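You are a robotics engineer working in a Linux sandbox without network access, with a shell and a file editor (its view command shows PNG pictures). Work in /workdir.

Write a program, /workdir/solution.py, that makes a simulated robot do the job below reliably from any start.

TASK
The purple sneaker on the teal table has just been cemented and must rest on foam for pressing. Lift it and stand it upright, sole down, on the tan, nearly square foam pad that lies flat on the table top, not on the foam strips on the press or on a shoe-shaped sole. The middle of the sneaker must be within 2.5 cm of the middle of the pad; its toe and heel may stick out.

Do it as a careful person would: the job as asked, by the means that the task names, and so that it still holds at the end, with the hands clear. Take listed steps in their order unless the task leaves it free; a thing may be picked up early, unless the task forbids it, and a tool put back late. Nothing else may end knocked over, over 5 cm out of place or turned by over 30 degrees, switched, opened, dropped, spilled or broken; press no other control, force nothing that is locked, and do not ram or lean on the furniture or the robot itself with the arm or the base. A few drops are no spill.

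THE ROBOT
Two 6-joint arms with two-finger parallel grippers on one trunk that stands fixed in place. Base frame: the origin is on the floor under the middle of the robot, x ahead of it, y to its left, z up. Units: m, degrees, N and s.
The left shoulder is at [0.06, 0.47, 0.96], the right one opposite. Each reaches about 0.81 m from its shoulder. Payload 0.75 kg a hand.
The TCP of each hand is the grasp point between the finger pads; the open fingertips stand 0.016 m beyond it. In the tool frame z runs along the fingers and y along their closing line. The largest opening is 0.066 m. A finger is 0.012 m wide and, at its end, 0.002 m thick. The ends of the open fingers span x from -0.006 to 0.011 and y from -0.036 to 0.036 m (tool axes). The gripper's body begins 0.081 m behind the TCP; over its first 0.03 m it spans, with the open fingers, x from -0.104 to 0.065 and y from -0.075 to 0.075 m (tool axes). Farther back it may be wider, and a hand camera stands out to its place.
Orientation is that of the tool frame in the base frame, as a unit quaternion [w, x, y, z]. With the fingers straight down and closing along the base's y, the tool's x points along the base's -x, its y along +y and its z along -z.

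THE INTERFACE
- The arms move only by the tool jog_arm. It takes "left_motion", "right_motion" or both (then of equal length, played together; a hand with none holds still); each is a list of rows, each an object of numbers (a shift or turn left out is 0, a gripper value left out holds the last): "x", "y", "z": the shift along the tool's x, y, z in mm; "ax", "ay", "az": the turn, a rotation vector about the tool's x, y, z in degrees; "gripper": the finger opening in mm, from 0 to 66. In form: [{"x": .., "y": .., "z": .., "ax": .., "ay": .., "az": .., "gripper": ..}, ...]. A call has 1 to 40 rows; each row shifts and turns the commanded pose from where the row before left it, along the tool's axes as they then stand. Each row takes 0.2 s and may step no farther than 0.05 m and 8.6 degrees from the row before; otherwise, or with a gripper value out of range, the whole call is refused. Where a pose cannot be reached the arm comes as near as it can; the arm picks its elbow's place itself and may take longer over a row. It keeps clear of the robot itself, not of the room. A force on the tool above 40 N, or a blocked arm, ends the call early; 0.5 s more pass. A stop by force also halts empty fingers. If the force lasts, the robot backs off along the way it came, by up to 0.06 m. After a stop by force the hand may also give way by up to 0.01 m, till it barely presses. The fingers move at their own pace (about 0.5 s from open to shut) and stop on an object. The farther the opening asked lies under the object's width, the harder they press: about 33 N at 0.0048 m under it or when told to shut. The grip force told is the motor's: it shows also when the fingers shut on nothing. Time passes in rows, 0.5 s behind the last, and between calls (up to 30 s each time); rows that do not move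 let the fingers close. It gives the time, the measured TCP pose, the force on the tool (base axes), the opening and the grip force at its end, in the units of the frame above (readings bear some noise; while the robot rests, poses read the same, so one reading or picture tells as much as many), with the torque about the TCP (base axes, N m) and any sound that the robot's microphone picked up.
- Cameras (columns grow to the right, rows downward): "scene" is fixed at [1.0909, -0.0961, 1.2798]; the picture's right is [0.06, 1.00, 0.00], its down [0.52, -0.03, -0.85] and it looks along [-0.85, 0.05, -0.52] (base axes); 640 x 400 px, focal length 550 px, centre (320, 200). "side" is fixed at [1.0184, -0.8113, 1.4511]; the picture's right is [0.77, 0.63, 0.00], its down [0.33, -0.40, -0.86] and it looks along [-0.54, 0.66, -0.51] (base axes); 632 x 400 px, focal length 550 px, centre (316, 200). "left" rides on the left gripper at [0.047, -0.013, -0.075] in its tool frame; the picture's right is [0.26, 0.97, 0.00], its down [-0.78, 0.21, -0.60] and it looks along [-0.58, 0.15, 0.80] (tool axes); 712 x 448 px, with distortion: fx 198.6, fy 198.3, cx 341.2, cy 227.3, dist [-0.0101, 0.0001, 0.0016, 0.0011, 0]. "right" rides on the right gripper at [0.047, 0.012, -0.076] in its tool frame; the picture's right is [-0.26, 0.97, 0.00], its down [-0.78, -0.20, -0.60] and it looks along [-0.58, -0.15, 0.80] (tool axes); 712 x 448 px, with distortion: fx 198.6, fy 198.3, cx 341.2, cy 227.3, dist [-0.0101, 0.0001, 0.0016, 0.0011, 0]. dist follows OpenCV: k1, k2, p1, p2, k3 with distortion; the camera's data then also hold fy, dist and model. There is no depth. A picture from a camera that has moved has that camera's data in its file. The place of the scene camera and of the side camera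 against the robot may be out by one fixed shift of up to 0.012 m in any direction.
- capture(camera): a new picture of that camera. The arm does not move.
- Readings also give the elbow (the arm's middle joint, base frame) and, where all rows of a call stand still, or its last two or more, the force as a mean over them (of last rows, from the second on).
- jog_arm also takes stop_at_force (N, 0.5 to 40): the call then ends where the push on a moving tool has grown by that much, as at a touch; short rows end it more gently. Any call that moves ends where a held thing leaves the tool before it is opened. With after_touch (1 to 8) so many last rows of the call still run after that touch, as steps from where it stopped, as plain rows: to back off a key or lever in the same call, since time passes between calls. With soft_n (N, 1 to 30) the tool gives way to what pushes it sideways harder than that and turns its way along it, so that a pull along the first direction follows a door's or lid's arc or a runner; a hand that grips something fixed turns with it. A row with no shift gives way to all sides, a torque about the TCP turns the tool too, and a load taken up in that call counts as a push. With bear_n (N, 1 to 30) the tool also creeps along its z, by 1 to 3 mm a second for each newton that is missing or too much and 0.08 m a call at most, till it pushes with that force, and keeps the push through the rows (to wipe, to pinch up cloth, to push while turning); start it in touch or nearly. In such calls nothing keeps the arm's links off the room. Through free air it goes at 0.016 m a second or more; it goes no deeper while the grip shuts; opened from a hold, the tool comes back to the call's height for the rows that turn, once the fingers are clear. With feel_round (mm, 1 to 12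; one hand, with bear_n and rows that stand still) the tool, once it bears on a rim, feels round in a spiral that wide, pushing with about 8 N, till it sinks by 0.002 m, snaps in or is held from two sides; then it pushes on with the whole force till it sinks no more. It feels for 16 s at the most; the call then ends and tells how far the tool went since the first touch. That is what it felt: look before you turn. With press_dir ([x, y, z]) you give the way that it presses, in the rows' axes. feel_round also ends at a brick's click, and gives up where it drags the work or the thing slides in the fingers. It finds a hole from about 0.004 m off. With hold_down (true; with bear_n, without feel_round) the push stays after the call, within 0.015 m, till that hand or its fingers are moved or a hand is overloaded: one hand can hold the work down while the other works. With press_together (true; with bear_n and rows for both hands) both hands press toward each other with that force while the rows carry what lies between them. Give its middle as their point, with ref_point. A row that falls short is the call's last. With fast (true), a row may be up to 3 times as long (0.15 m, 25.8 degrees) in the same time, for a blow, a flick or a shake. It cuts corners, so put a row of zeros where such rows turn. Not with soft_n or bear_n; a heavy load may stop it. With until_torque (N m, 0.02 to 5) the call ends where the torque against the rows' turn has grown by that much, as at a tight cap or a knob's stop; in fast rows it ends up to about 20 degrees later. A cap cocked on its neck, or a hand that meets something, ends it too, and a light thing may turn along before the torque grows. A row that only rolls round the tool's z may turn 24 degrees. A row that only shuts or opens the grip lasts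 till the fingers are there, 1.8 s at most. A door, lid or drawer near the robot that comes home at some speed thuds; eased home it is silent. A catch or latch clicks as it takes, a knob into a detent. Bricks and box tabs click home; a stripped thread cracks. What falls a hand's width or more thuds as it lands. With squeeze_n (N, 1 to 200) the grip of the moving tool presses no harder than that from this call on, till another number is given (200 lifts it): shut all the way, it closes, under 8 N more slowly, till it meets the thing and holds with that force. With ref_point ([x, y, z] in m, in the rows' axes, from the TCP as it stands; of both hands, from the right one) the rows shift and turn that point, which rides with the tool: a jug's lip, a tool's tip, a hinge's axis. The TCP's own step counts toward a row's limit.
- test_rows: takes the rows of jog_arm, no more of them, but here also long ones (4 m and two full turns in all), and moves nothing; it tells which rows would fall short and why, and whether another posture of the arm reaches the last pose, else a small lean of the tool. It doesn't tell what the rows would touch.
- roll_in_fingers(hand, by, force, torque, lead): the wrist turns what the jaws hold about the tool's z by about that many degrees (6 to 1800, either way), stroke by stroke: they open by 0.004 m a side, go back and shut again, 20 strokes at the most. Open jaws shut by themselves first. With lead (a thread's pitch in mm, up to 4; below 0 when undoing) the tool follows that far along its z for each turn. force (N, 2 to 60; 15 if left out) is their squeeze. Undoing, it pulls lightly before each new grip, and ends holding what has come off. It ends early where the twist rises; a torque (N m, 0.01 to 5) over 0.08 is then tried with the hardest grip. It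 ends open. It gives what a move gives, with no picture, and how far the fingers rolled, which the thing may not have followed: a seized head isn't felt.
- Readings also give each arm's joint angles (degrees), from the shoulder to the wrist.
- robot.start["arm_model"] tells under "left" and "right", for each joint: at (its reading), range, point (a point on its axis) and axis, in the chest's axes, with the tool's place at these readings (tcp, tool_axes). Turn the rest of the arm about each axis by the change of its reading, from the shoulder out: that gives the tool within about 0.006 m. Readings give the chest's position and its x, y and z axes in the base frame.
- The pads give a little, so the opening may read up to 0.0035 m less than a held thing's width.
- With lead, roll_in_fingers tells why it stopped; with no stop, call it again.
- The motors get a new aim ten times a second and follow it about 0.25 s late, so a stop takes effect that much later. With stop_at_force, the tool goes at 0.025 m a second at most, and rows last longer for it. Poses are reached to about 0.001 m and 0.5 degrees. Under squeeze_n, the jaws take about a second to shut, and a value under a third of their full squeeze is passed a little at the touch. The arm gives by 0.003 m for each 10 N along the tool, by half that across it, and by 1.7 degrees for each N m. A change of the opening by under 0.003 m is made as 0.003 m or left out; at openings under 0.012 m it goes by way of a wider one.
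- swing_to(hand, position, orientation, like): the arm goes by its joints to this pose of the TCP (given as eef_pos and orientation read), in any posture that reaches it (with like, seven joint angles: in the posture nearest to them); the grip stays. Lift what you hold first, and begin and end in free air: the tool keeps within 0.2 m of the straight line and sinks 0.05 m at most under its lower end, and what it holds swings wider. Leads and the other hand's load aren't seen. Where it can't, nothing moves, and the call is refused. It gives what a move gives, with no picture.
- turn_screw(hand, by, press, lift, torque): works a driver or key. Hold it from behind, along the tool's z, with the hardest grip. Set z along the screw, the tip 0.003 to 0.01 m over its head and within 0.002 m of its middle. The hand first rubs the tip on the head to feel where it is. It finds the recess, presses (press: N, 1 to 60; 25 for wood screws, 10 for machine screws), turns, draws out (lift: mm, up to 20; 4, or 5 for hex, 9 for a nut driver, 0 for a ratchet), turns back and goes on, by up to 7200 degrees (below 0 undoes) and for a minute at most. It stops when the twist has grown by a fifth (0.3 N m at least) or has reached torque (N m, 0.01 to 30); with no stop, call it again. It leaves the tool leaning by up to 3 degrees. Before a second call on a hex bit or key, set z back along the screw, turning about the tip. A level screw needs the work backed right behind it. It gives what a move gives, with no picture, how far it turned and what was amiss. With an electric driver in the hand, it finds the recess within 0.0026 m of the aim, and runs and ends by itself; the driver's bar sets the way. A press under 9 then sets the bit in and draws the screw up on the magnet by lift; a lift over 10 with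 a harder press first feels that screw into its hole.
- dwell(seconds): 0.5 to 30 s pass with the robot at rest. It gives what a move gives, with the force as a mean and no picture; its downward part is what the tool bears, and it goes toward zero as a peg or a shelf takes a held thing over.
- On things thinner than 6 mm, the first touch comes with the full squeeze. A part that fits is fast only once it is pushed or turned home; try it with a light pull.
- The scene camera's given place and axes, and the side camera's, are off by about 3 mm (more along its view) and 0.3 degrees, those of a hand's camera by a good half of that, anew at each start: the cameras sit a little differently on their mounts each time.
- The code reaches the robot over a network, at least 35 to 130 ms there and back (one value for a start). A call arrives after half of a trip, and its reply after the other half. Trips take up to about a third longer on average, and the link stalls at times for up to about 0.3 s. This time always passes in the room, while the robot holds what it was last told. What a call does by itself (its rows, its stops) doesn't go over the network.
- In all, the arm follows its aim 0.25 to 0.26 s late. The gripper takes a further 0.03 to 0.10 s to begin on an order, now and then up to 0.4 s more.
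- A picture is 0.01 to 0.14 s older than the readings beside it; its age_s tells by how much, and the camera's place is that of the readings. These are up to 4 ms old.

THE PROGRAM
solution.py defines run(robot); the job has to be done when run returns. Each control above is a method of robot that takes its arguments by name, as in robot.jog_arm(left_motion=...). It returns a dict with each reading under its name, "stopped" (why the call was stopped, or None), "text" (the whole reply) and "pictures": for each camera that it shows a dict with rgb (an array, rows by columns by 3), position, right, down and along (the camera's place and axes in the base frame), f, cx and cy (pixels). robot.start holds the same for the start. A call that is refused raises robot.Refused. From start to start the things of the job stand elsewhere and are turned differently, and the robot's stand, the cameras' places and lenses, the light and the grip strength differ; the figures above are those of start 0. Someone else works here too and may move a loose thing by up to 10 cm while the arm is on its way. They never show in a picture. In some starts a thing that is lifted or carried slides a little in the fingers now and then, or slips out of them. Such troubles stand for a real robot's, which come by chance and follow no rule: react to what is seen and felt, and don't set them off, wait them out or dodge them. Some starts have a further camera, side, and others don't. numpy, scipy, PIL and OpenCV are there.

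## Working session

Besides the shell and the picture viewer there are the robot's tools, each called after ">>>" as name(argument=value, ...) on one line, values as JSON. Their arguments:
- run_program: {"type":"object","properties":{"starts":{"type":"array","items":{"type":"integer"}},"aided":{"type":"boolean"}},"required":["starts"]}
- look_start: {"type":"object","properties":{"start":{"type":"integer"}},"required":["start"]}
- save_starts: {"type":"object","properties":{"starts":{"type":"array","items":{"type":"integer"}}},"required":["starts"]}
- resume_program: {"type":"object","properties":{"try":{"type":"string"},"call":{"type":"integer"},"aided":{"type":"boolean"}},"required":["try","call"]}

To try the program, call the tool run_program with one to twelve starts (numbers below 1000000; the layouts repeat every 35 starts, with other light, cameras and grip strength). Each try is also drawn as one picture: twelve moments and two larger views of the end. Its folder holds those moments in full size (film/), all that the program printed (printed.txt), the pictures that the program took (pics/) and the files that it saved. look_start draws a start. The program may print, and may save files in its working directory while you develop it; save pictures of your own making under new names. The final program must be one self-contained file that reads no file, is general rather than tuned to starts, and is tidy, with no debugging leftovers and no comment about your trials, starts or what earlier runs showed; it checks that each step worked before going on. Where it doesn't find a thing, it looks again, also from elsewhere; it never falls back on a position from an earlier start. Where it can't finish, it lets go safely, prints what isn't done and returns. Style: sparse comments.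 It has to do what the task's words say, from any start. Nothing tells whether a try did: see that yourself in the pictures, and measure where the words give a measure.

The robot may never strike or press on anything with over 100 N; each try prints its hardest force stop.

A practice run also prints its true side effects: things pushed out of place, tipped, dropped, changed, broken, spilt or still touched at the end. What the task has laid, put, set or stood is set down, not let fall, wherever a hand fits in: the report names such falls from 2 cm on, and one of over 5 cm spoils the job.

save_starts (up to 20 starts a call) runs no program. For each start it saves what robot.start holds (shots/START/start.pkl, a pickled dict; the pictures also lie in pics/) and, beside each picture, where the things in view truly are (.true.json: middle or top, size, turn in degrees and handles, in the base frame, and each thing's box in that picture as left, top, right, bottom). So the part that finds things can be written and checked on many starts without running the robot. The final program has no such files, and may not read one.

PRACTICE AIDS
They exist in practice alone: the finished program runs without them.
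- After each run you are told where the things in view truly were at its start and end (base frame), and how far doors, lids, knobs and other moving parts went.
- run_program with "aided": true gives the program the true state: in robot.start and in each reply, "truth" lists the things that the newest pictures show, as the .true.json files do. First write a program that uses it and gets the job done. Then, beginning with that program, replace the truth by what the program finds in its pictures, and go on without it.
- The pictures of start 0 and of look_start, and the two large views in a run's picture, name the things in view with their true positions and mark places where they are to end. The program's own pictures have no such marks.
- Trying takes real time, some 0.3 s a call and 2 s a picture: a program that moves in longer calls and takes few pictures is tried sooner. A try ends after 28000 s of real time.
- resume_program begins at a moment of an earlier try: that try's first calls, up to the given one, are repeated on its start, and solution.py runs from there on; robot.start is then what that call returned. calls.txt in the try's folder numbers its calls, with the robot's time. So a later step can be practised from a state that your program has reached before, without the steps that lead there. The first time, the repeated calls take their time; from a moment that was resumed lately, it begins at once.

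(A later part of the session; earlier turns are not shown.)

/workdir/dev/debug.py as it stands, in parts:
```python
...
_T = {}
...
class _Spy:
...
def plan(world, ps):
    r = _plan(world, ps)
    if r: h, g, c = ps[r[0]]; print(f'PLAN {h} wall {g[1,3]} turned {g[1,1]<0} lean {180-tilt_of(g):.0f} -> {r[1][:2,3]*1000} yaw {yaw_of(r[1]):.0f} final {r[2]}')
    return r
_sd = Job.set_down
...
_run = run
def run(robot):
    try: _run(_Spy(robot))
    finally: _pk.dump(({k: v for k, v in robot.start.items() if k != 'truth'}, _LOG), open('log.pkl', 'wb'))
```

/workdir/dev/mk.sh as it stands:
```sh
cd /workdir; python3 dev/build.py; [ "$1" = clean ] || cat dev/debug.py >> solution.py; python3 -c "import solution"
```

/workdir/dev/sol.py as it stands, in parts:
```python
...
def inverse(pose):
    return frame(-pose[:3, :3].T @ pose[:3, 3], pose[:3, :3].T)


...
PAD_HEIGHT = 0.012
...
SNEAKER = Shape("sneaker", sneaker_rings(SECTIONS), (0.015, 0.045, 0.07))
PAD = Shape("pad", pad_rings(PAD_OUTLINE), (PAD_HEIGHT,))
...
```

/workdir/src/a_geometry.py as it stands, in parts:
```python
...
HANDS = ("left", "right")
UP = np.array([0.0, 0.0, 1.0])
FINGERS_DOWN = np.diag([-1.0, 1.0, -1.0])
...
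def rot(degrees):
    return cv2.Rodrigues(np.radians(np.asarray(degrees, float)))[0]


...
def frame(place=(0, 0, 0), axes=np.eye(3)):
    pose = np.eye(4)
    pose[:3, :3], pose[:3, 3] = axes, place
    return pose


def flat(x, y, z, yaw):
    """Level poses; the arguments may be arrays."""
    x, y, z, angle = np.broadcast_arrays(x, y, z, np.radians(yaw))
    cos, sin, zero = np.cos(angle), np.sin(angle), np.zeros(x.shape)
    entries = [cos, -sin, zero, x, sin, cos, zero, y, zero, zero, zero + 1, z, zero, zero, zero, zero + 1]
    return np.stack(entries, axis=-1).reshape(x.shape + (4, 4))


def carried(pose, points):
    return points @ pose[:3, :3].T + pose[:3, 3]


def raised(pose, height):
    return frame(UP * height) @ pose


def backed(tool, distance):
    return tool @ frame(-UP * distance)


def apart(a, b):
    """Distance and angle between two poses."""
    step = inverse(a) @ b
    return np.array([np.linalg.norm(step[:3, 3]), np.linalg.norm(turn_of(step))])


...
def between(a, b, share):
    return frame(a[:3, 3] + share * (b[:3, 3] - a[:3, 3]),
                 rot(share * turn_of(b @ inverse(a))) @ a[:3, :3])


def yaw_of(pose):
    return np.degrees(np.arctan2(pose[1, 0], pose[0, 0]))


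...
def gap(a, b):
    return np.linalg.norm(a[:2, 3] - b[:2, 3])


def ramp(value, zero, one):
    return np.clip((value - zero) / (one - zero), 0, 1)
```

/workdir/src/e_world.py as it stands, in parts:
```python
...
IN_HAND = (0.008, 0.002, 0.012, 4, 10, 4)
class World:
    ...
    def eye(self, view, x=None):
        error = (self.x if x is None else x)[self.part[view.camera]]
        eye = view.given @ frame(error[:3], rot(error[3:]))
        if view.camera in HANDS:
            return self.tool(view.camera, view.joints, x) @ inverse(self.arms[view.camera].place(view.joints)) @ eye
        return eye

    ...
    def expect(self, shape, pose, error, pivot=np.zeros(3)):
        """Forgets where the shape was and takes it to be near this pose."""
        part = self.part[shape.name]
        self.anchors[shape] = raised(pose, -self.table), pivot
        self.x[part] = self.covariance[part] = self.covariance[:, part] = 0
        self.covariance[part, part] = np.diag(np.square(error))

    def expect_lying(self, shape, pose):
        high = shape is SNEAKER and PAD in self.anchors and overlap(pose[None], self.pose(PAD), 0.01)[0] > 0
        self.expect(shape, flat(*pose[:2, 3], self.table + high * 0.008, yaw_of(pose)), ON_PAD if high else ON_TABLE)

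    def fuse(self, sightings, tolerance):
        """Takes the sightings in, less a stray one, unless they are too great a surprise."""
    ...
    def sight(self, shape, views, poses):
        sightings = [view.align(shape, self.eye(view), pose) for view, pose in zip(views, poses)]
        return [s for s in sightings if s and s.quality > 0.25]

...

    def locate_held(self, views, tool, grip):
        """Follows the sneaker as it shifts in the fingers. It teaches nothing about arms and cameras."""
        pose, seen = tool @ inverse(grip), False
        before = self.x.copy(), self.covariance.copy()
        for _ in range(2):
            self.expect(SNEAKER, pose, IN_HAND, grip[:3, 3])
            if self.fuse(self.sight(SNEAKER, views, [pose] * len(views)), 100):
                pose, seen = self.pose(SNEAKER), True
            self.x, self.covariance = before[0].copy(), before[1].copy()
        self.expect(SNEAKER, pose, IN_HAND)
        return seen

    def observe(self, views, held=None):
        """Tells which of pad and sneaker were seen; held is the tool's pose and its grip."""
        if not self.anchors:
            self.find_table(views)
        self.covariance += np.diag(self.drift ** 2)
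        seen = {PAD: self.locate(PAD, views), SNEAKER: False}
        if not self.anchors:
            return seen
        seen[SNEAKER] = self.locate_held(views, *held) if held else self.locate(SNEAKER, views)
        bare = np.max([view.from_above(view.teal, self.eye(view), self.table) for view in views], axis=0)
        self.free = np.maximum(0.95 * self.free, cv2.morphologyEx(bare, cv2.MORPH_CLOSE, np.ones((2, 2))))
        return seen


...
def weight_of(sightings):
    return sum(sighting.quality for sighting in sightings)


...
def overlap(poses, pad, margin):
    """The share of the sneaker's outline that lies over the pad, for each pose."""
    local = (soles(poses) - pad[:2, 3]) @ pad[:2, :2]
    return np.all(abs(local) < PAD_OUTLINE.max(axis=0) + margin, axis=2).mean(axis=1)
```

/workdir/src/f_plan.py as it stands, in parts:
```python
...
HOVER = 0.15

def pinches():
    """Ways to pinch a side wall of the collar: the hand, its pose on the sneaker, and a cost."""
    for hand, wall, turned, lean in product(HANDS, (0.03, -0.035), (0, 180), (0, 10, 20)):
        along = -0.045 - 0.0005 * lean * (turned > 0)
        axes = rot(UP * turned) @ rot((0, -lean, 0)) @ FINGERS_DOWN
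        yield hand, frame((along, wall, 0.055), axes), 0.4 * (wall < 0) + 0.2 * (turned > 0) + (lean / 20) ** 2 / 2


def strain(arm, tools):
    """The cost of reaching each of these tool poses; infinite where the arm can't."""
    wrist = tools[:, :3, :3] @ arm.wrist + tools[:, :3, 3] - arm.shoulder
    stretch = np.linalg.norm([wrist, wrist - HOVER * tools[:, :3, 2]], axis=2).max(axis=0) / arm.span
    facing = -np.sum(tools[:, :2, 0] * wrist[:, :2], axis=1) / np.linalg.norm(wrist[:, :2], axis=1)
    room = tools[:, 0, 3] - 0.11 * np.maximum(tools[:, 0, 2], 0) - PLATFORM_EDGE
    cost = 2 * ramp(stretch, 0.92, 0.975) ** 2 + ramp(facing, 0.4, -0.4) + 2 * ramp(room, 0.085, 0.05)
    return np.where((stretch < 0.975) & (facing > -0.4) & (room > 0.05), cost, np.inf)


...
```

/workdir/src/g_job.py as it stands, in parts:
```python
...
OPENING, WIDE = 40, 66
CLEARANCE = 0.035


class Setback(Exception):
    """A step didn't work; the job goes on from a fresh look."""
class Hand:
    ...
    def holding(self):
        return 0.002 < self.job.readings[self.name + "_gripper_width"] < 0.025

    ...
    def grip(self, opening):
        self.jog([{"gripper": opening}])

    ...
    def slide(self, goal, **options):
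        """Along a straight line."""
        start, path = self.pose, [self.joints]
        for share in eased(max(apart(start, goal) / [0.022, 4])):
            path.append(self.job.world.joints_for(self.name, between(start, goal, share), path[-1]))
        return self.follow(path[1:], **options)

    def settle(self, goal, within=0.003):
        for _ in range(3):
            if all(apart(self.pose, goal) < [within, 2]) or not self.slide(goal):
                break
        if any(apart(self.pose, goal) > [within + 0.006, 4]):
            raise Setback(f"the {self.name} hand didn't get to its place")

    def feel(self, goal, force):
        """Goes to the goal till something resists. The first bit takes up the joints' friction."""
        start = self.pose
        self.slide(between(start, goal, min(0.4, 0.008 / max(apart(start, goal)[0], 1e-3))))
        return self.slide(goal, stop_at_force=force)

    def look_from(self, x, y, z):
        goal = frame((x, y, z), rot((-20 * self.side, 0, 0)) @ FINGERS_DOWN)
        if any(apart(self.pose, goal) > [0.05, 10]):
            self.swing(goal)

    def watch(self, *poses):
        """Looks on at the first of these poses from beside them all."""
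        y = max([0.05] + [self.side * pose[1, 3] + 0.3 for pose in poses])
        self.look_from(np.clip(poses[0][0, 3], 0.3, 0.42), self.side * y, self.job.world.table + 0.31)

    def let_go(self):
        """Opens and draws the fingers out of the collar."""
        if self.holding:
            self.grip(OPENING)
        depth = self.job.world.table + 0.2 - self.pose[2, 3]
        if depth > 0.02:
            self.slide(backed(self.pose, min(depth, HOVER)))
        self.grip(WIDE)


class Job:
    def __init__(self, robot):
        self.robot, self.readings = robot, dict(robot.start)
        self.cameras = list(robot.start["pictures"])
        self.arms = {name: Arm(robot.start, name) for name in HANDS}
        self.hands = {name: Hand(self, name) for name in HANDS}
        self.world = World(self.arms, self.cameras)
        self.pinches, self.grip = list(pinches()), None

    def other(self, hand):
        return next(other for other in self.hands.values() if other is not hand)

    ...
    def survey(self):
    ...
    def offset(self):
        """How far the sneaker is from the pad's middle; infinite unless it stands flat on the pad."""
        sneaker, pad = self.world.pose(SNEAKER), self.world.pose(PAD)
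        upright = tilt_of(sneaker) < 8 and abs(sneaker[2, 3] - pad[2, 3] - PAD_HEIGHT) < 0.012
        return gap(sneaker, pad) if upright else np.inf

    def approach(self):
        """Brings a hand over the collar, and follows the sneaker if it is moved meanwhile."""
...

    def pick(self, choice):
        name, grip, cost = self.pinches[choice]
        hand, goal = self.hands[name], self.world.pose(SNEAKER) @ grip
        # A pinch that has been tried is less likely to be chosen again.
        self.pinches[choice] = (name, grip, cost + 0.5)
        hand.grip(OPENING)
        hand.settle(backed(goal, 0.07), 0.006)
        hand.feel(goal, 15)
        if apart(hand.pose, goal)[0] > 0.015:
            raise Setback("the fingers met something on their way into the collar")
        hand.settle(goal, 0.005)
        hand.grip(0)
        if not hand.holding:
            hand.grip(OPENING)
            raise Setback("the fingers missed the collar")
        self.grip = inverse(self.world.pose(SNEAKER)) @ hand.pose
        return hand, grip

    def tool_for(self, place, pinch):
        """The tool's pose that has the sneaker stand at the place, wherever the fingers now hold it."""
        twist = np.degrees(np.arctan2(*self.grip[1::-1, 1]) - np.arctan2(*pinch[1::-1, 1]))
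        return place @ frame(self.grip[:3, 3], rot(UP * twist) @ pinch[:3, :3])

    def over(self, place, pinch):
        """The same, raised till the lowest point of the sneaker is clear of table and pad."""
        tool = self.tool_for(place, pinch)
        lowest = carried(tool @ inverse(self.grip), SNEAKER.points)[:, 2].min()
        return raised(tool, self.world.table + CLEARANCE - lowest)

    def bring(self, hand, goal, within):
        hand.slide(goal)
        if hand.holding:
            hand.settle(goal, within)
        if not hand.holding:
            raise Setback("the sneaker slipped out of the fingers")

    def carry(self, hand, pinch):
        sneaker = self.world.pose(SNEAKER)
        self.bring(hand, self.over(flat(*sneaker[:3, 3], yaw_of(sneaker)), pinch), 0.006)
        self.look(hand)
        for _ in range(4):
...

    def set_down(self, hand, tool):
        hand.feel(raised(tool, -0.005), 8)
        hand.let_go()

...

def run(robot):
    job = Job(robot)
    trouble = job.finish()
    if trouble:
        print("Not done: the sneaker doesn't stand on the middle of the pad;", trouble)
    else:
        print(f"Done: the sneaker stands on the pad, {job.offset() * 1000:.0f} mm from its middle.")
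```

View /workdir/dev/t.png

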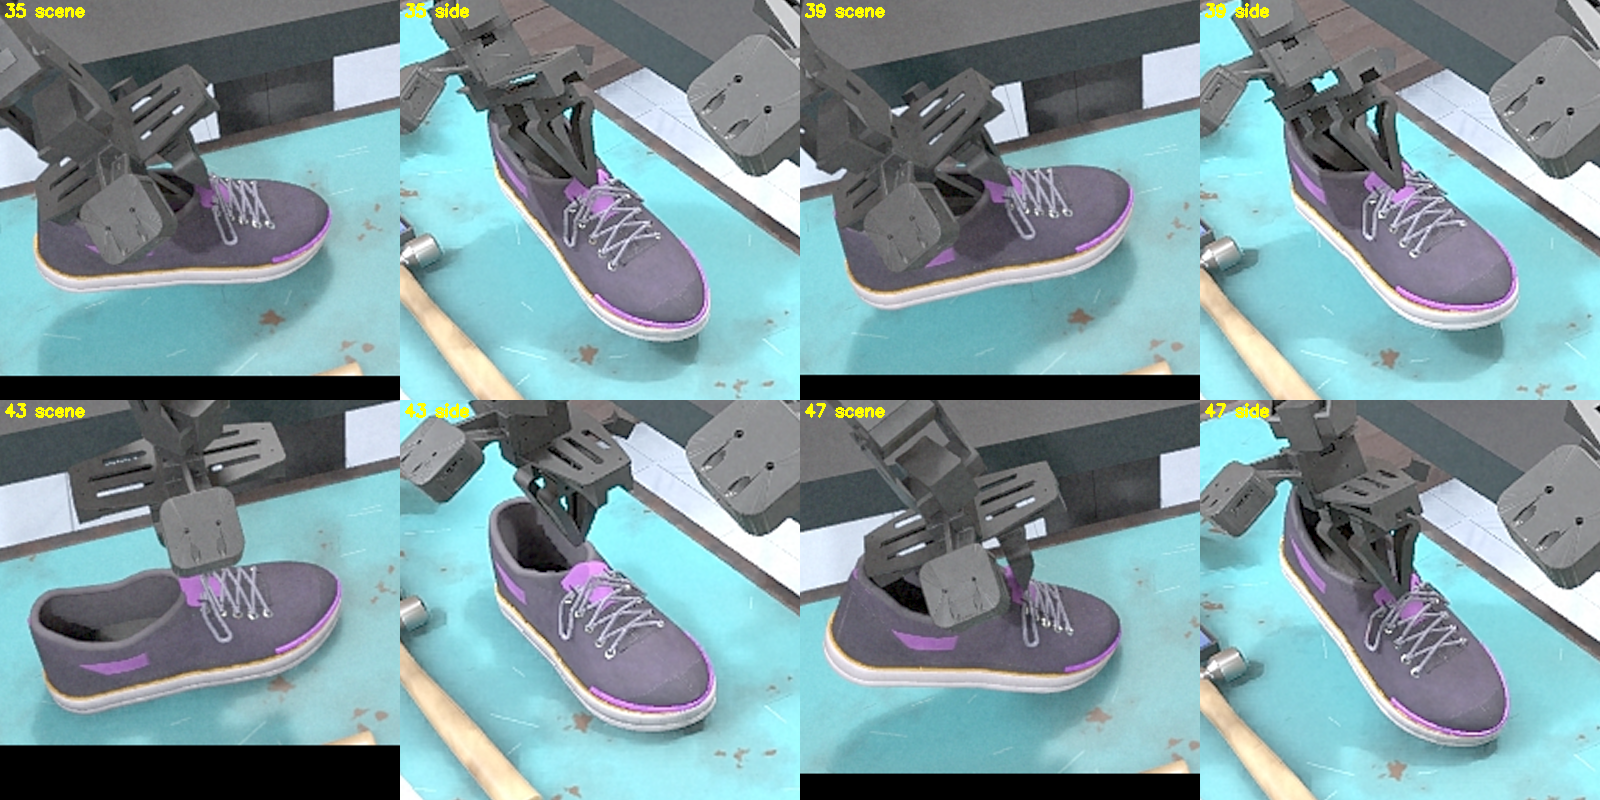

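```bash
cd /workdir && export OMP_NUM_THREADS=1 OPENBLAS_NUM_THREADS=1 && cp src/g_job.py dev/g_job_old.txt && python3 - <<'E'
p='src/f_plan.py'; s=open(p).read()
a=s.index("def pinches():"); b=s.index("def strain(")
s=s[:a]+'''def pinches():
    """Ways to pinch a side wall of the collar: the hand, its pose on the sneaker, and a cost.

    The inner finger goes right up to the tongue, near the centre of mass; a lean gets it nearer.
    """
    leans = ((10, -0.032, 0), (0, -0.041, 0.6), (20, -0.031, 0.6))
    for hand, wall, turned, (lean, along, cost) in product(HANDS, (0.028, -0.033), (0, 1), leans):
        axes = rot((0, -lean, 0)) @ rot(UP * 180 * turned) @ FINGERS_DOWN
        yield hand, frame((along - 0.004 * turned, wall, 0.052), axes), cost + 0.4 * (wall < 0) + 0.2 * turned


'''+s[b:]
s=s.replace("2 * ramp(room, 0.085, 0.05)","2 * ramp(room, 0.095, 0.06)").replace("(room > 0.05)","(room > 0.06)")
open(p,'w').write(s)

p='src/e_world.py'; s=open(p).read()
a=s.index("    def locate_held("); b=s.index("    def observe(")
s=s[:a]+'''    def locate_held(self, views, tool, grip):
        """Follows the sneaker as it shifts in the fingers. It teaches nothing about arms and cameras."""
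        pose, pivot, seen = tool @ inverse(grip), grip[:3, 3], False
        before = self.x.copy(), self.covariance.copy()
        for dips in ((0, -15, 15, 30), (0,)):
            guesses = [pose @ frame(pivot, rot((0, dip, 0))) @ frame(-pivot) for dip in dips]
            found = [self.sight(SNEAKER, views, [guess] * len(views)) for guess in guesses]
            best = np.argmax([weight_of(sightings) for sightings in found])
            self.expect(SNEAKER, guesses[best], IN_HAND, pivot)
            if self.fuse(found[best], 100):
                pose, seen = self.pose(SNEAKER), True
            self.x, self.covariance = before[0].copy(), before[1].copy()
        self.expect(SNEAKER, pose, IN_HAND)
        return seen

'''+s[b:]
open(p,'w').write(s)

p='src/g_job.py'; s=open(p).read()
s=s.replace("CLEARANCE = 0.035\n","LIFT, CLEARANCE, LEG = 0.044, 0.03, 0.05\n")
s=s.replace("return 0.002 < self.job","return 0.0015 < self.job")
a=s.index("    def feel("); b=s.index("    def look_from(")
s=s[:a]+'''    def feel(self, goal):
        """Goes to the goal till something resists. The joints' friction does so only for a moment."""
        for _ in range(3):
            start = self.pose
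            self.slide(between(start, goal, 0.008 / max(apart(start, goal)[0], 0.02)))
            if self.slide(goal, stop_at_force=15) or apart(start, self.pose)[0] < 0.008:
                break

'''+s[b:]
s=s.replace("        self.pinches, self.grip = list(pinches()), None\n","""        self.pinches, self.pinch, self.grip = list(pinches()), None, None
        self.placed, self.regrips = False, 3
""")
a=s.index("    def pick("); b=s.index("def run(robot)")
s=s[:a]+'''    def pick(self, choice):
        name, self.pinch, cost = self.pinches[choice]
        hand, goal = self.hands[name], self.world.pose(SNEAKER) @ self.pinch
        # A pinch that has been tried is less likely to be chosen again.
        self.pinches[choice] = (name, self.pinch, cost + 0.2)
        hand.grip(OPENING)
        hand.settle(backed(goal, 0.07), 0.006)
        hand.feel(goal)
        if apart(hand.pose, goal)[0] > 0.015:
            raise Setback("the fingers met something on their way into the collar")
        hand.settle(goal, 0.005)
        self.grip, self.placed = inverse(self.world.pose(SNEAKER)) @ hand.pose, False
        hand.grip(0)
        if not (hand.holding and self.inspect(hand)) or apart(self.grip, self.pinch)[0] > 0.022:
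            hand.grip(OPENING)
            raise Setback("the fingers missed their place on the collar")
        return hand

    def inspect(self, holder, *wanted):
        """Looks for the held sneaker and the other shapes, if need be also from elsewhere."""
        watcher = self.other(holder)
        for shift in ((0.07, 0, 0.07), (-0.1, 0.06 * watcher.side, 0), None):
            seen = self.look(holder)
            if all(seen[shape] for shape in (SNEAKER, *wanted)) or not holder.holding or shift is None:
                return holder.holding and seen[SNEAKER]
            watcher.look_from(*(watcher.pose[:3, 3] + shift))

    def tool_for(self, place):
        """The tool's pose that has the sneaker stand at the place, wherever the fingers now hold it."""
        twist = np.degrees(np.arctan2(*self.grip[1::-1, 1]) - np.arctan2(*self.pinch[1::-1, 1]))
        return place @ frame(self.grip[:3, 3], rot(UP * twist) @ self.pinch[:3, :3])

    def footing(self, tool):
        """Where the held sneaker would come to stand, but at the height of its lowest point."""
        held = tool @ inverse(self.grip)
        lowest = SNEAKER.points[np.argmin(carried(held, SNEAKER.points)[:, 2])]
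        return flat(*carried(held, lowest), yaw_of(held)) @ frame(-lowest * [1, 1, 0])

    def sag(self):
        return -self.footing(self.tool_for(np.eye(4)))[2, 3]

    def bring(self, hand, place, *wanted):
        """Holds the sneaker over the place, clear of table and pad, and sees how it hangs."""
        tool = self.tool_for(place)
        height = self.world.table + max(LIFT - self.sag(), CLEARANCE)
        goal = frame(np.r_[place[:2, 3], height] - self.footing(tool)[:3, 3]) @ tool
        self.other(hand).watch(place, hand.pose)
        hand.slide(goal)
        if hand.holding:
            hand.settle(goal, 0.005)
        if not (hand.holding and self.inspect(hand, *wanted)):
            raise Setback("the held sneaker wasn't seen" if hand.holding else "the sneaker slipped out of the fingers")
        if self.regrips and (self.sag() > 0.022 or apart(self.grip, self.pinch)[0] > 0.025):
            self.regrips -= 1
            raise Setback("the sneaker has slid in the fingers")

    def carry(self, hand):
        """Goes by short legs near the pad, so that a dipping toe is seen before it can shove the pad."""
        here, planned = self.footing(hand.pose), None
        self.bring(hand, here)
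        for _ in range(40):
            pad = self.world.pose(PAD)
            if planned is None or gap(planned, pad) > 0.02:
                planned, way = pad, plan(self.world, [(hand.name, self.pinch, 0)])
                if way is None:
                    raise Setback("the hand can't carry the sneaker on")
            _, place, on_pad = way
            place = flat(*(pad if on_pad else place)[:2, 3], here[2, 3], yaw_of(place))
            footing = self.footing(hand.pose)
            if footing[2, 3] - self.world.table > CLEARANCE - 0.008:
                if all(apart(here, place) < [0.005, 3]) and gap(footing, place) < 0.012:
                    return
                leg = np.clip(gap(here, pad) - 0.23, LEG, 3 * LEG)
                here = between(here, place, 1 / max(1, *apart(here, place) / [leg, 400 * leg]))
            self.bring(hand, here, PAD)
        raise Setback("the sneaker didn't come to rest over its place")

    def set_down(self, hand):
        """Lowers the sneaker where it is, so that its sole doesn't scuff, till it is seen to stand."""
        for _ in range(3):
            place = self.footing(hand.pose)
            drop = place[2, 3] - self.world.table - PAD_HEIGHT * (overlap(place[None], self.world.pose(PAD), 0)[0] > 0)
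            place = raised(place, -drop)
            if drop > 0.008 and self.sag() > 0.015:
                hand.feel(raised(hand.pose, -drop))
            hand.feel(raised(self.tool_for(place), -0.003))
            if not (hand.holding and self.look(hand)[SNEAKER]) or self.world.pose(SNEAKER)[2, 3] < place[2, 3] + 0.007:
                break
        self.placed = hand.holding
        self.world.expect_lying(SNEAKER, self.world.pose(SNEAKER))

    def release(self):
        """Sets down what a hand holds, and lifts both hands clear."""
        for hand in self.hands.values():
            if hand.holding and self.grip is not None:
                self.set_down(hand)
            hand.let_go()

    def finish(self):
        """Gives what is left undone, or None."""
        trouble, lost = "it ended too far from the middle", True
        for attempt in range(16):
            try:
                if lost or self.offset() < 0.03 or not all(self.look().values()):
                    self.survey()
                lost = False
                if self.placed and self.offset() < (0.014 if attempt < 8 else 0.02):
                    return None
                self.carry(self.pick(self.approach()))
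            except (Setback, self.robot.Refused) as setback:
                trouble, lost = str(setback), True
                print("Trying again:", trouble)
            self.release()
        return trouble


'''+s[b:]
s=s.replace('''            self.slide(backed(self.pose, min(depth, HOVER)))
        self.grip(WIDE)
''','''            self.slide(backed(self.pose, min(depth, HOVER)))
        if self.job.readings[self.name + "_gripper_width"] < 0.06:
            self.grip(WIDE)
''')
open(p,'w').write(s)

p='dev/debug.py'; s=open(p).read()
s=s.replace('''def set_down(self, hand, tool):
    print('SET DOWN grip', self.grip[:3, 3] * 1000); return _sd(self, hand, tool)''','''def set_down(self, hand):
    print('SET DOWN grip', self.grip[:3, 3] * 1000); return _sd(self, hand)
_look = Job.look
def look(self, holder=None):
    r = _look(self, holder)
    if holder is not None:
        p = self.world.pose(SNEAKER)
        print(f'HELD {len(_LOG)-1} {holder.name} grip', self.grip[:3, 3] * 1000, 'toe down %.1f roll %.1f' % (-np.degrees(np.arcsin(p[2, 0])), np.degrees(np.arcsin(p[2, 1]))), 'sag %.0f' % (1000 * self.sag()), 'low %.0f' % (1000 * (self.footing(holder.pose)[2, 3] - self.world.table)), 'w', self.readings[holder.name + '_gripper_width'], self.readings[holder.name + '_grasp_force'], *(('TRUE tilt', _T[SNEAKER]['tilt'], 'rise', round(1000 * (_T[SNEAKER]['centre'][2] - 0.759))) if SNEAKER in _T else ()))
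    return r
Job.look = look''')
s=s.replace("""    try: _run(_Spy(robot))
    finally: _pk.dump(""","""    import sys, io
    out, sys.stdout = sys.stdout, io.StringIO()
    try: _run(_Spy(robot))
    finally:
        text, sys.stdout = sys.stdout.getvalue(), out
        open('debug.txt', 'w').write(text)
        print('\\n'.join(l for l in text.split('\\n') if l.startswith(('PLAN', 'Try', 'Done', 'Not', 'TRIAL'))))
        _pk.dump(""")
open(p,'w').write(s)
E
bash dev/mk.sh; cat dev/t_plan.py; python3 dev/t_plan.py
```

```text
import sys,time; sys.path.insert(0,'dev')
import build; build.build('dev/sol.py','abcdef')
from vis import shot,truth,SN
from sol import *
np.set_printoptions(precision=3,suppress=True,linewidth=200)
ims=[]
for i in range(35):
    st=shot(i); T=truth(i); t0=time.process_time()
    arms={h:Arm(st,h) for h in HANDS}; pics=st['pictures']
    W=World(arms,pics)
    views=[View(c,p,np.array(st[c+'_joint angles'])[arms[c].used] if c in HANDS else None) for c,p in pics.items()]
    W.observe(views); P=list(pinches()); o=f'{i:2d} {W.pose(SNEAKER)[:2,3]} -> {W.pose(PAD)[:2,3]}'
    im=cv2.cvtColor(cv2.resize((W.free*160).astype(np.uint8),None,fx=2,fy=2),cv2.COLOR_GRAY2BGR)
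    def draw(sh,p,c): cv2.polylines(im,[np.round(((sh.footprint@p[:2,:2].T+p[:2,3]-GRID[0,0])/CELL*2+.5)[:,::-1]).astype(np.int32)],True,c,1)
    draw(PAD,W.pose(PAD),(0,200,255)); draw(SNEAKER,W.pose(SNEAKER),(255,0,255))
    for leg in range(3):
        t0=time.process_time(); r=plan(W,P); dt=time.process_time()-t0
        if r is None: o+=' NONE'; break
        h,g,c=P[r[0]]; o+=f' | {h} wall {g[1,3]} turned {g[1,1]<0} lean {180-tilt_of(g):.0f} -> {r[1][:2,3]} yaw {yaw_of(r[1]):.0f}'
        draw(SNEAKER,r[1],(0,255,0) if r[2] else (255,255,0))
        if r[2]: break
        W.expect_lying(SNEAKER,r[1])
    print(o,round(dt,2)); cv2.putText(im,str(i),(2,14),0,.5,(255,255,255)); ims.append(im)
cv2.imwrite('dev/t.png',np.vstack([np.hstack(ims[k:k+5]) for k in range(0,35,5)]))
 0 [ 0.518 -0.165] -> [0.304 0.115] | right wall 0.028 turned False lean 10 -> [0.304 0.115] yaw 125 0.22
 1 [ 0.278 -0.031] -> [0.449 0.265] | right wall -0.033 turned False lean 10 -> [0.3  0.06] yaw 89 | left wall 0.028 turned True lean 10 -> [0.449 0.265] yaw 89 0.21
 2 [ 0.4   -0.018] -> [0.346 0.284] | right wall 0.028 turned False lean 10 -> [0.34 0.04] yaw 60 | left wall 0.028 turned True lean 10 -> [0.346 0.284] yaw 60 0.2
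 3 [ 0.278 -0.232] -> [0.321 0.298] | right wall -0.033 turned False lean 10 -> [0.38 0.06] yaw 60 | left wall 0.028 turned True lean 10 -> [0.321 0.298] yaw 70 0.21
 4 [ 0.269 -0.276] -> [0.289 0.15 ] | right wall -0.033 turned False lean 20 -> [0.289 0.15 ] yaw 70 0.23
 5 [ 0.237 -0.28 ] -> [0.302 0.115] | right wall -0.033 turned False lean 10 -> [0.302 0.115] yaw 61 0.21
 6 [ 0.386 -0.207] -> [0.427 0.221] | right wall 0.028 turned False lean 10 -> [0.3  0.02] yaw 90 | left wall 0.028 turned True lean 0 -> [0.427 0.221] yaw 90 0.24
 7 [ 0.262 -0.241] -> [0.366 0.137] | right wall -0.033 turned False lean 20 -> [0.366 0.137] yaw 49 0.22
 8 [ 0.385 -0.15 ] -> [0.349 0.231] | right wall 0.028 turned False lean 10 -> [0.4  0.04] yaw 45 | left wall 0.028 turned True lean 10 -> [0.349 0.231] yaw 65 0.18
 9 [ 0.324 -0.248] -> [0.259 0.083] | right wall -0.033 turned False lean 10 -> [0.259 0.083] yaw 90 0.21
10 [ 0.281 -0.261] -> [0.355 0.102] | right wall 0.028 turned False lean 10 -> [0.355 0.102] yaw 90 0.19
11 [ 0.307 -0.147] -> [0.287 0.186] | right wall -0.033 turned False lean 20 -> [0.287 0.186] yaw 60 0.21
12 [ 0.335 -0.138] -> [0.327 0.115] | right wall 0.028 turned False lean 10 -> [0.327 0.115] yaw 90 0.21
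13 [ 0.321 -0.291] -> [0.324 0.085] | right wall 0.028 turned False lean 10 -> [0.324 0.085] yaw 90 0.23
14 [ 0.302 -0.194] -> [0.332 0.151] | right wall 0.028 turned False lean 20 -> [0.332 0.151] yaw 90 0.23
15 [ 0.346 -0.226] -> [0.373 0.096] | right wall 0.028 turned False lean 10 -> [0.373 0.096] yaw 90 0.23
16 [ 0.276 -0.156] -> [0.341 0.135] | right wall -0.033 turned False lean 20 -> [0.341 0.135] yaw 60 0.24
17 [ 0.368 -0.249] -> [0.372 0.09 ] | right wall 0.028 turned False lean 10 -> [0.372 0.09 ] yaw 90 0.21
18 [ 0.345 -0.235] -> [0.262 0.206] | right wall 0.028 turned False lean 10 -> [0.3 0.1] yaw 90 | left wall -0.033 turned True lean 10 -> [0.262 0.206] yaw 90 0.2
19 [ 0.278 -0.111] -> [0.328 0.303] | right wall -0.033 turned False lean 10 -> [0.32 0.06] yaw 75 | left wall 0.028 turned True lean 10 -> [0.328 0.303] yaw 75 0.24
20 [ 0.276 -0.076] -> [0.377 0.223] | right wall -0.033 turned False lean 10 -> [0.28 0.02] yaw 105 | left wall 0.028 turned True lean 0 -> [0.377 0.223] yaw 105 0.21
21 [ 0.306 -0.272] -> [0.368 0.197] | right wall 0.028 turned False lean 10 -> [0.3  0.08] yaw 91 | left wall 0.028 turned True lean 10 -> [0.368 0.197] yaw 91 0.21
22 [ 0.3   -0.085] -> [0.288 0.245] | right wall 0.028 turned False lean 10 -> [ 0.32 -0.  ] yaw 75 | left wall 0.028 turned True lean 0 -> [0.288 0.245] yaw 95 0.24
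23 [ 0.344 -0.34 ] -> [0.298 0.257] | right wall 0.028 turned False lean 10 -> [ 0.3 -0. ] yaw 90 | left wall 0.028 turned True lean 0 -> [0.298 0.257] yaw 90 0.21
24 [ 0.371 -0.304] -> [0.455 0.246] | right wall 0.028 turned False lean 10 -> [0.3  0.06] yaw 90 | left wall 0.028 turned True lean 10 -> [0.455 0.246] yaw 90 0.23
25 [ 0.331 -0.196] -> [0.368 0.199] | right wall 0.028 turned False lean 10 -> [0.3  0.08] yaw 90 | left wall 0.028 turned True lean 10 -> [0.368 0.199] yaw 90 0.18
26 [ 0.254 -0.09 ] -> [0.286 0.296] | right wall -0.033 turned False lean 10 -> [0.34 0.04] yaw 90 | left wall 0.028 turned True lean 0 -> [0.286 0.296] yaw 100 0.21
27 [ 0.255 -0.125] -> [0.317 0.219] | right wall -0.033 turned False lean 10 -> [0.4  0.06] yaw 60 | left wall 0.028 turned True lean 10 -> [0.317 0.219] yaw 80 0.19
28 [ 0.284 -0.142] -> [0.293 0.168] | right wall 0.028 turned False lean 20 -> [0.293 0.168] yaw 90 0.19
29 [ 0.297 -0.246] -> [0.267 0.17 ] | right wall -0.033 turned False lean 20 -> [0.267 0.17 ] yaw 70 0.21
30 [ 0.282 -0.147] -> [0.372 0.243] | right wall -0.033 turned False lean 10 -> [0.32 0.02] yaw 91 | left wall 0.028 turned True lean 0 -> [0.372 0.243] yaw 91 0.18
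31 [ 0.397 -0.221] -> [0.328 0.307] | right wall 0.028 turned False lean 10 -> [0.3  0.06] yaw 90 | left wall 0.028 turned True lean 10 -> [0.328 0.307] yaw 90 0.19
32 [ 0.297 -0.202] -> [0.3   0.209] | right wall 0.028 turned False lean 10 -> [0.4  0.06] yaw 60 | left wall 0.028 turned True lean 10 -> [0.3   0.209] yaw 90 0.19
33 [ 0.378 -0.227] -> [0.416 0.175] | right wall 0.028 turned False lean 10 -> [0.32 0.08] yaw 90 | left wall 0.028 turned True lean 10 -> [0.416 0.175] yaw 90 0.19
34 [ 0.331 -0.231] -> [0.329 0.098] | right wall 0.028 turned False lean 10 -> [0.329 0.098] yaw 90 0.19
```

>>> run_program(starts=[8,12,34,0,1,24], aided=true)

```text
start 8: the program ran to its end; ended at 258 s after 220 calls; force stops 0; side effects: none; picture: runs/013_start8/film.png
truly, at the start (base frame, m): freshly cemented purple sneaker middle [0.381, -0.152, 0.759], turned 90.0 degrees; foam pad middle [0.346, 0.228, 0.716], turned 34.0 degrees; sponge middle [0.6, 0.025, 0.726]; black rubber sole middle [0.644, 0.21, 0.714], turned -90.0 degrees; hammer middle [0.515, -0.19, 0.724], turned -92.0 degrees; tin lid middle [0.58, 0.45, 0.76], turned -100.0 degrees; index card middle [0.608, -0.15, 0.711], turned -90.0 degrees; cement tin middle [0.58, 0.45, 0.736], turned -100.0 degrees; rubber stamp middle [0.605, -0.285, 0.749], turned -180.0 degrees; brown soleless shoe middle [0.751, 0.22, 0.75], turned -89.0 degrees
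truly, at the end (base frame, m): freshly cemented purple sneaker middle [0.351, 0.228, 0.771], turned 71.0 degrees; foam pad middle [0.344, 0.231, 0.716], turned 34.0 degrees; small spray bottle trigger middle [0.525, -0.521, 0.89], turned to -0.0 degrees (shut 0.0, open 20.0); hammer middle [0.515, -0.19, 0.724], turned -92.0 degrees; ink pad middle [0.54, -0.405, 0.718], turned -90.0 degrees; rubber stamp middle [0.605, -0.285, 0.749], turned -180.0 degrees; tin lid middle [0.58, 0.45, 0.76], turned -100.0 degrees; small spray bottle middle [0.535, -0.55, 0.822], turned -70.0 degrees; cement tin middle [0.58, 0.45, 0.736], turned -100.0 degrees; index card middle [0.608, -0.15, 0.711], turned -90.0 degrees
truly, parts that move: small spray bottle trigger turns from 0 (shut) to 20 (open) degrees: -0 at the start, -0 to -0 on the way, -0 at the end
PLAN right wall 0.028 turned False lean 10 -> [360.  20.] yaw 45 final False
PLAN right wall 0.028 turned False lean 10 -> [400.  40.] yaw 48 final False
PLAN left wall 0.028 turned True lean 10 -> [348.4 227.5] yaw 60 final True
Trying again: the sneaker has slid in the fingers
PLAN left wall 0.028 turned True lean 0 -> [348.1 226. ] yaw 64 final True
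PLAN left wall 0.028 turned True lean 0 -> [346.8 227.1] yaw 59 final True
Trying again: the sneaker has slid in the fingers
PLAN left wall 0.028 turned True lean 10 -> [345.  228.3] yaw 60 final True
PLAN left wall 0.028 turned True lean 10 -> [344.7 228.5] yaw 64 final True
Trying again: the sneaker slipped out of the fingers
PLAN left wall 0.028 turned True lean 10 -> [341.1 233.7] yaw 66 final True
PLAN left wall 0.028 turned True lean 10 -> [341.2 233.9] yaw 71 final True
Done: the sneaker stands on the pad, 9 mm from its middle.

start 12: the program ran to its end; ended at 86 s after 83 calls; force stops 0; side effects: none; picture: runs/013_start12/film.png
truly, at the start (base frame, m): freshly cemented purple sneaker middle [0.338, -0.144, 0.759], turned 90.0 degrees; foam pad middle [0.33, 0.108, 0.716], turned -90.0 degrees; tin lid middle [0.63, 0.35, 0.76], turned -100.0 degrees; cement tin middle [0.63, 0.35, 0.736], turned -100.0 degrees; black rubber sole middle [0.694, 0.11, 0.714], turned -90.0 degrees; nail brush middle [0.565, 0.455, 0.727], turned 170.0 degrees; sponge middle [0.65, -0.075, 0.726]; hammer middle [0.565, -0.29, 0.724], turned -92.0 degrees
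truly, at the end (base frame, m): freshly cemented purple sneaker middle [0.338, 0.105, 0.771], turned 87.0 degrees; foam pad middle [0.33, 0.108, 0.716], turned -90.0 degrees; hammer middle [0.565, -0.29, 0.724], turned -92.0 degrees; tin lid middle [0.63, 0.35, 0.76], turned -100.0 degrees; nail brush middle [0.565, 0.455, 0.727], turned 170.0 degrees; cement tin middle [0.63, 0.35, 0.736], turned -100.0 degrees
PLAN right wall 0.028 turned False lean 10 -> [327. 112.] yaw 90 final True
PLAN right wall 0.028 turned False lean 10 -> [327.7 112.2] yaw 91 final True
PLAN right wall 0.028 turned False lean 10 -> [330.1 111.1] yaw 87 final True
Done: the sneaker stands on the pad, 9 mm from its middle.

start 34: the program ran to its end; ended at 84 s after 74 calls; force stops 0; side effects: none; picture: runs/013_start34/film.png
truly, at the start (base frame, m): freshly cemented purple sneaker middle [0.331, -0.229, 0.759], turned 90.0 degrees; foam pad middle [0.329, 0.098, 0.716], turned 62.0 degrees; hammer middle [0.465, -0.24, 0.724], turned -92.0 degrees; rubber stamp middle [0.555, -0.335, 0.749], turned -180.0 degrees; index card middle [0.558, -0.2, 0.711], turned -90.0 degrees; ink pad middle [0.49, -0.455, 0.718], turned -90.0 degrees; small spray bottle trigger middle [0.475, -0.571, 0.89], turned to -0.0 degrees (shut 0.0, open 20.0); sponge middle [0.55, -0.025, 0.726]; plastic cup middle [0.635, -0.485, 0.77], turned 90.0 degrees; small spray bottle middle [0.485, -0.6, 0.822], turned -70.0 degrees; black rubber sole middle [0.594, 0.16, 0.714], turned -90.0 degrees; plastic cup middle [0.75, -0.485, 0.77], turned 90.0 degrees; lid middle [0.615, -0.63, 0.776], turned 90.0 degrees; brown soleless shoe middle [0.701, 0.17, 0.75], turned -89.0 degrees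; tub middle [0.615, -0.63, 0.744], turned 90.0 degrees; tin lid middle [0.53, 0.4, 0.76], turned -100.0 degrees
truly, at the end (base frame, m): freshly cemented purple sneaker middle [0.34, 0.103, 0.771], turned 94.0 degrees; foam pad middle [0.329, 0.098, 0.716], turned 62.0 degrees; hammer middle [0.465, -0.24, 0.724], turned -92.0 degrees; tin lid middle [0.53, 0.4, 0.76], turned -100.0 degrees; small spray bottle trigger middle [0.475, -0.571, 0.89], turned to -0.0 degrees (shut 0.0, open 20.0); rubber stamp middle [0.555, -0.335, 0.749], turned -180.0 degrees; cement tin middle [0.53, 0.4, 0.736], turned -100.0 degrees; ink pad middle [0.49, -0.455, 0.718], turned -90.0 degrees; index card middle [0.558, -0.2, 0.711], turned -90.0 degrees; nail brush middle [0.465, 0.505, 0.727], turned 170.0 degrees; black rubber sole middle [0.594, 0.16, 0.714], turned -90.0 degrees; small spray bottle middle [0.485, -0.6, 0.822], turned -70.0 degrees
truly, parts that move: small spray bottle trigger turns from 0 (shut) to 20 (open) degrees: -0 at the start, -0 to -0 on the way, -0 at the end
PLAN right wall 0.028 turned False lean 10 -> [325.7  99.2] yaw 90 final True
PLAN right wall 0.028 turned False lean 10 -> [328.7  99.4] yaw 93 final True
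Done: the sneaker stands on the pad, 13 mm from its middle.

start 0: the program ran to its end; ended at 265 s after 232 calls; force stops 0; side effects: none; picture: runs/013_start0/film.png
truly, at the start (base frame, m): freshly cemented purple sneaker middle [0.52, -0.165, 0.759], turned 135.0 degrees; foam pad middle [0.307, 0.114, 0.716], turned 86.0 degrees; sponge middle [0.583, 0.265, 0.726]; black rubber sole middle [0.483, 0.427, 0.714], turned -45.0 degrees; index card middle [0.713, 0.147, 0.711], turned -45.0 degrees; hammer middle [0.675, 0.053, 0.724], turned -47.0 degrees
truly, at the end (base frame, m): freshly cemented purple sneaker middle [0.308, 0.113, 0.77], turned 129.0 degrees; foam pad middle [0.307, 0.114, 0.716], turned 86.0 degrees; black rubber sole middle [0.483, 0.427, 0.714], turned -45.0 degrees; tin lid middle [0.269, 0.552, 0.76], turned -55.0 degrees; sponge middle [0.583, 0.265, 0.726]; cement tin middle [0.269, 0.552, 0.736], turned -55.0 degrees; brown soleless shoe middle [0.552, 0.51, 0.75], turned -44.0 degrees
truly, parts that move: rear press screw turns from 0 (shut) to 2520 (open) degrees: -0 at the start, -0 to -0 on the way, -0 at the end; rear press beam turns from 0 (shut) to 122 (open) degrees: 122 at the start, 122 to 122 on the way, 122 at the end; small spray bottle trigger turns from 0 (shut) to 20 (open) degrees: -0 at the start, -0 to -0 on the way, -0 at the end
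PLAN right wall 0.028 turned False lean 10 -> [303.4 113.5] yaw 125 final True
Trying again: the hand can't carry the sneaker on
PLAN right wall 0.028 turned True lean 0 -> [ 500. -100.] yaw 128 final False
PLAN right wall 0.028 turned True lean 0 -> [500. -80.] yaw 115 final False
PLAN right wall 0.028 turned False lean 20 -> [304.6 113.8] yaw 128 final True
Trying again: the fingers met something on their way into the collar
PLAN right wall 0.028 turned False lean 20 -> [305.2 113.2] yaw 128 final True
PLAN right wall 0.028 turned False lean 20 -> [305.3 113.3] yaw 121 final True
Trying again: the sneaker has slid in the fingers
PLAN left wall 0.028 turned True lean 0 -> [305.7 113.2] yaw 134 final True
PLAN left wall 0.028 turned True lean 0 -> [304.1 114. ] yaw 128 final True
Done: the sneaker stands on the pad, 2 mm from its middle.

start 1: the program ran to its end; ended at 92 s after 85 calls; force stops 0; side effects: none; picture: runs/013_start1/film.png
truly, at the start (base frame, m): freshly cemented purple sneaker middle [0.282, -0.037, 0.759], turned 90.0 degrees; foam pad middle [0.449, 0.258, 0.716], turned -93.0 degrees; tin lid middle [0.58, 0.5, 0.76], turned -100.0 degrees; cement tin middle [0.58, 0.5, 0.736], turned -100.0 degrees; hammer middle [0.515, -0.14, 0.724], turned -92.0 degrees; black rubber sole middle [0.644, 0.26, 0.714], turned -90.0 degrees; nail brush middle [0.515, 0.605, 0.727], turned 170.0 degrees; index card middle [0.608, -0.1, 0.711], turned -90.0 degrees; sponge middle [0.6, 0.075, 0.726]; sanding block middle [0.625, 0.605, 0.723], turned 90.0 degrees; brown soleless shoe middle [0.751, 0.27, 0.75], turned -89.0 degrees; rubber stamp middle [0.605, -0.235, 0.749], turned -180.0 degrees; glue brush middle [0.54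, 0.727, 0.802], turned 91.0 degrees; brush pot middle [0.54, 0.7, 0.755], turned 90.0 degrees; ink pad middle [0.54, -0.355, 0.718], turned -90.0 degrees; brown rubber sole middle [0.731, 0.57, 0.714], turned -90.0 degrees
truly, at the end (base frame, m): freshly cemented purple sneaker middle [0.458, 0.254, 0.771], turned 98.0 degrees; foam pad middle [0.449, 0.259, 0.716], turned -93.0 degrees; small spray bottle trigger middle [0.525, -0.471, 0.89], turned to -0.0 degrees (shut 0.0, open 20.0); hammer middle [0.515, -0.14, 0.724], turned -92.0 degrees; ink pad middle [0.54, -0.355, 0.718], turned -90.0 degrees; small spray bottle middle [0.535, -0.5, 0.822], turned -70.0 degrees; rubber stamp middle [0.605, -0.235, 0.749], turned -180.0 degrees; tin lid middle [0.58, 0.5, 0.76], turned -100.0 degrees
truly, parts that move: small spray bottle trigger turns from 0 (shut) to 20 (open) degrees: -0 at the start, -0 to -0 on the way, -0 at the end
PLAN right wall -0.033 turned False lean 10 -> [300.  60.] yaw 89 final False
PLAN left wall 0.028 turned True lean 0 -> [446.7 262.7] yaw 92 final True
PLAN left wall 0.028 turned True lean 0 -> [445.7 261.7] yaw 96 final True
Done: the sneaker stands on the pad, 10 mm from its middle.

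start 24: the program ran to its end; ended at 221 s after 203 calls; force stops 0; side effects: none; picture: runs/013_start24/film.png
truly, at the start (base frame, m): freshly cemented purple sneaker middle [0.369, -0.3, 0.759], turned 90.0 degrees; foam pad middle [0.453, 0.247, 0.716], turned 72.0 degrees; hammer middle [0.515, -0.19, 0.724], turned -92.0 degrees; sponge middle [0.6, 0.025, 0.726]; index card middle [0.608, -0.15, 0.711], turned -90.0 degrees; rubber stamp middle [0.605, -0.285, 0.749], turned -180.0 degrees; ink pad middle [0.54, -0.405, 0.718], turned -90.0 degrees; black rubber sole middle [0.644, 0.21, 0.714], turned -90.0 degrees; small spray bottle trigger middle [0.525, -0.521, 0.89], turned to -0.0 degrees (shut 0.0, open 20.0)
truly, at the end (base frame, m): freshly cemented purple sneaker middle [0.459, 0.253, 0.771], turned 99.0 degrees; foam pad middle [0.453, 0.247, 0.716], turned 72.0 degrees; small spray bottle trigger middle [0.525, -0.521, 0.89], turned to -0.0 degrees (shut 0.0, open 20.0); hammer middle [0.515, -0.19, 0.724], turned -92.0 degrees; ink pad middle [0.54, -0.405, 0.718], turned -90.0 degrees; rubber stamp middle [0.605, -0.285, 0.749], turned -180.0 degrees; tin lid middle [0.58, 0.45, 0.76], turned -100.0 degrees; small spray bottle middle [0.535, -0.55, 0.822], turned -70.0 degrees; cement tin middle [0.58, 0.45, 0.736], turned -100.0 degrees; index card middle [0.608, -0.15, 0.711], turned -90.0 degrees
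truly, parts that move: small spray bottle trigger turns from 0 (shut) to 20 (open) degrees: -0 at the start, -0 to -0 on the way, -0 at the end
PLAN right wall 0.028 turned False lean 10 -> [300.  60.] yaw 90 final False
Trying again: the sneaker has slid in the fingers
PLAN right wall 0.028 turned False lean 10 -> [320.  40.] yaw 95 final False
Trying again: the sneaker has slid in the fingers
PLAN right wall 0.028 turned False lean 10 -> [320.  60.] yaw 100 final False
PLAN right wall 0.028 turned False lean 10 -> [300.  60.] yaw 89 final False
PLAN left wall 0.028 turned True lean 0 -> [451.9 247.8] yaw 91 final True
PLAN left wall 0.028 turned True lean 0 -> [452.2 247.3] yaw 95 final True
Done: the sneaker stands on the pad, 7 mm from its middle.
```

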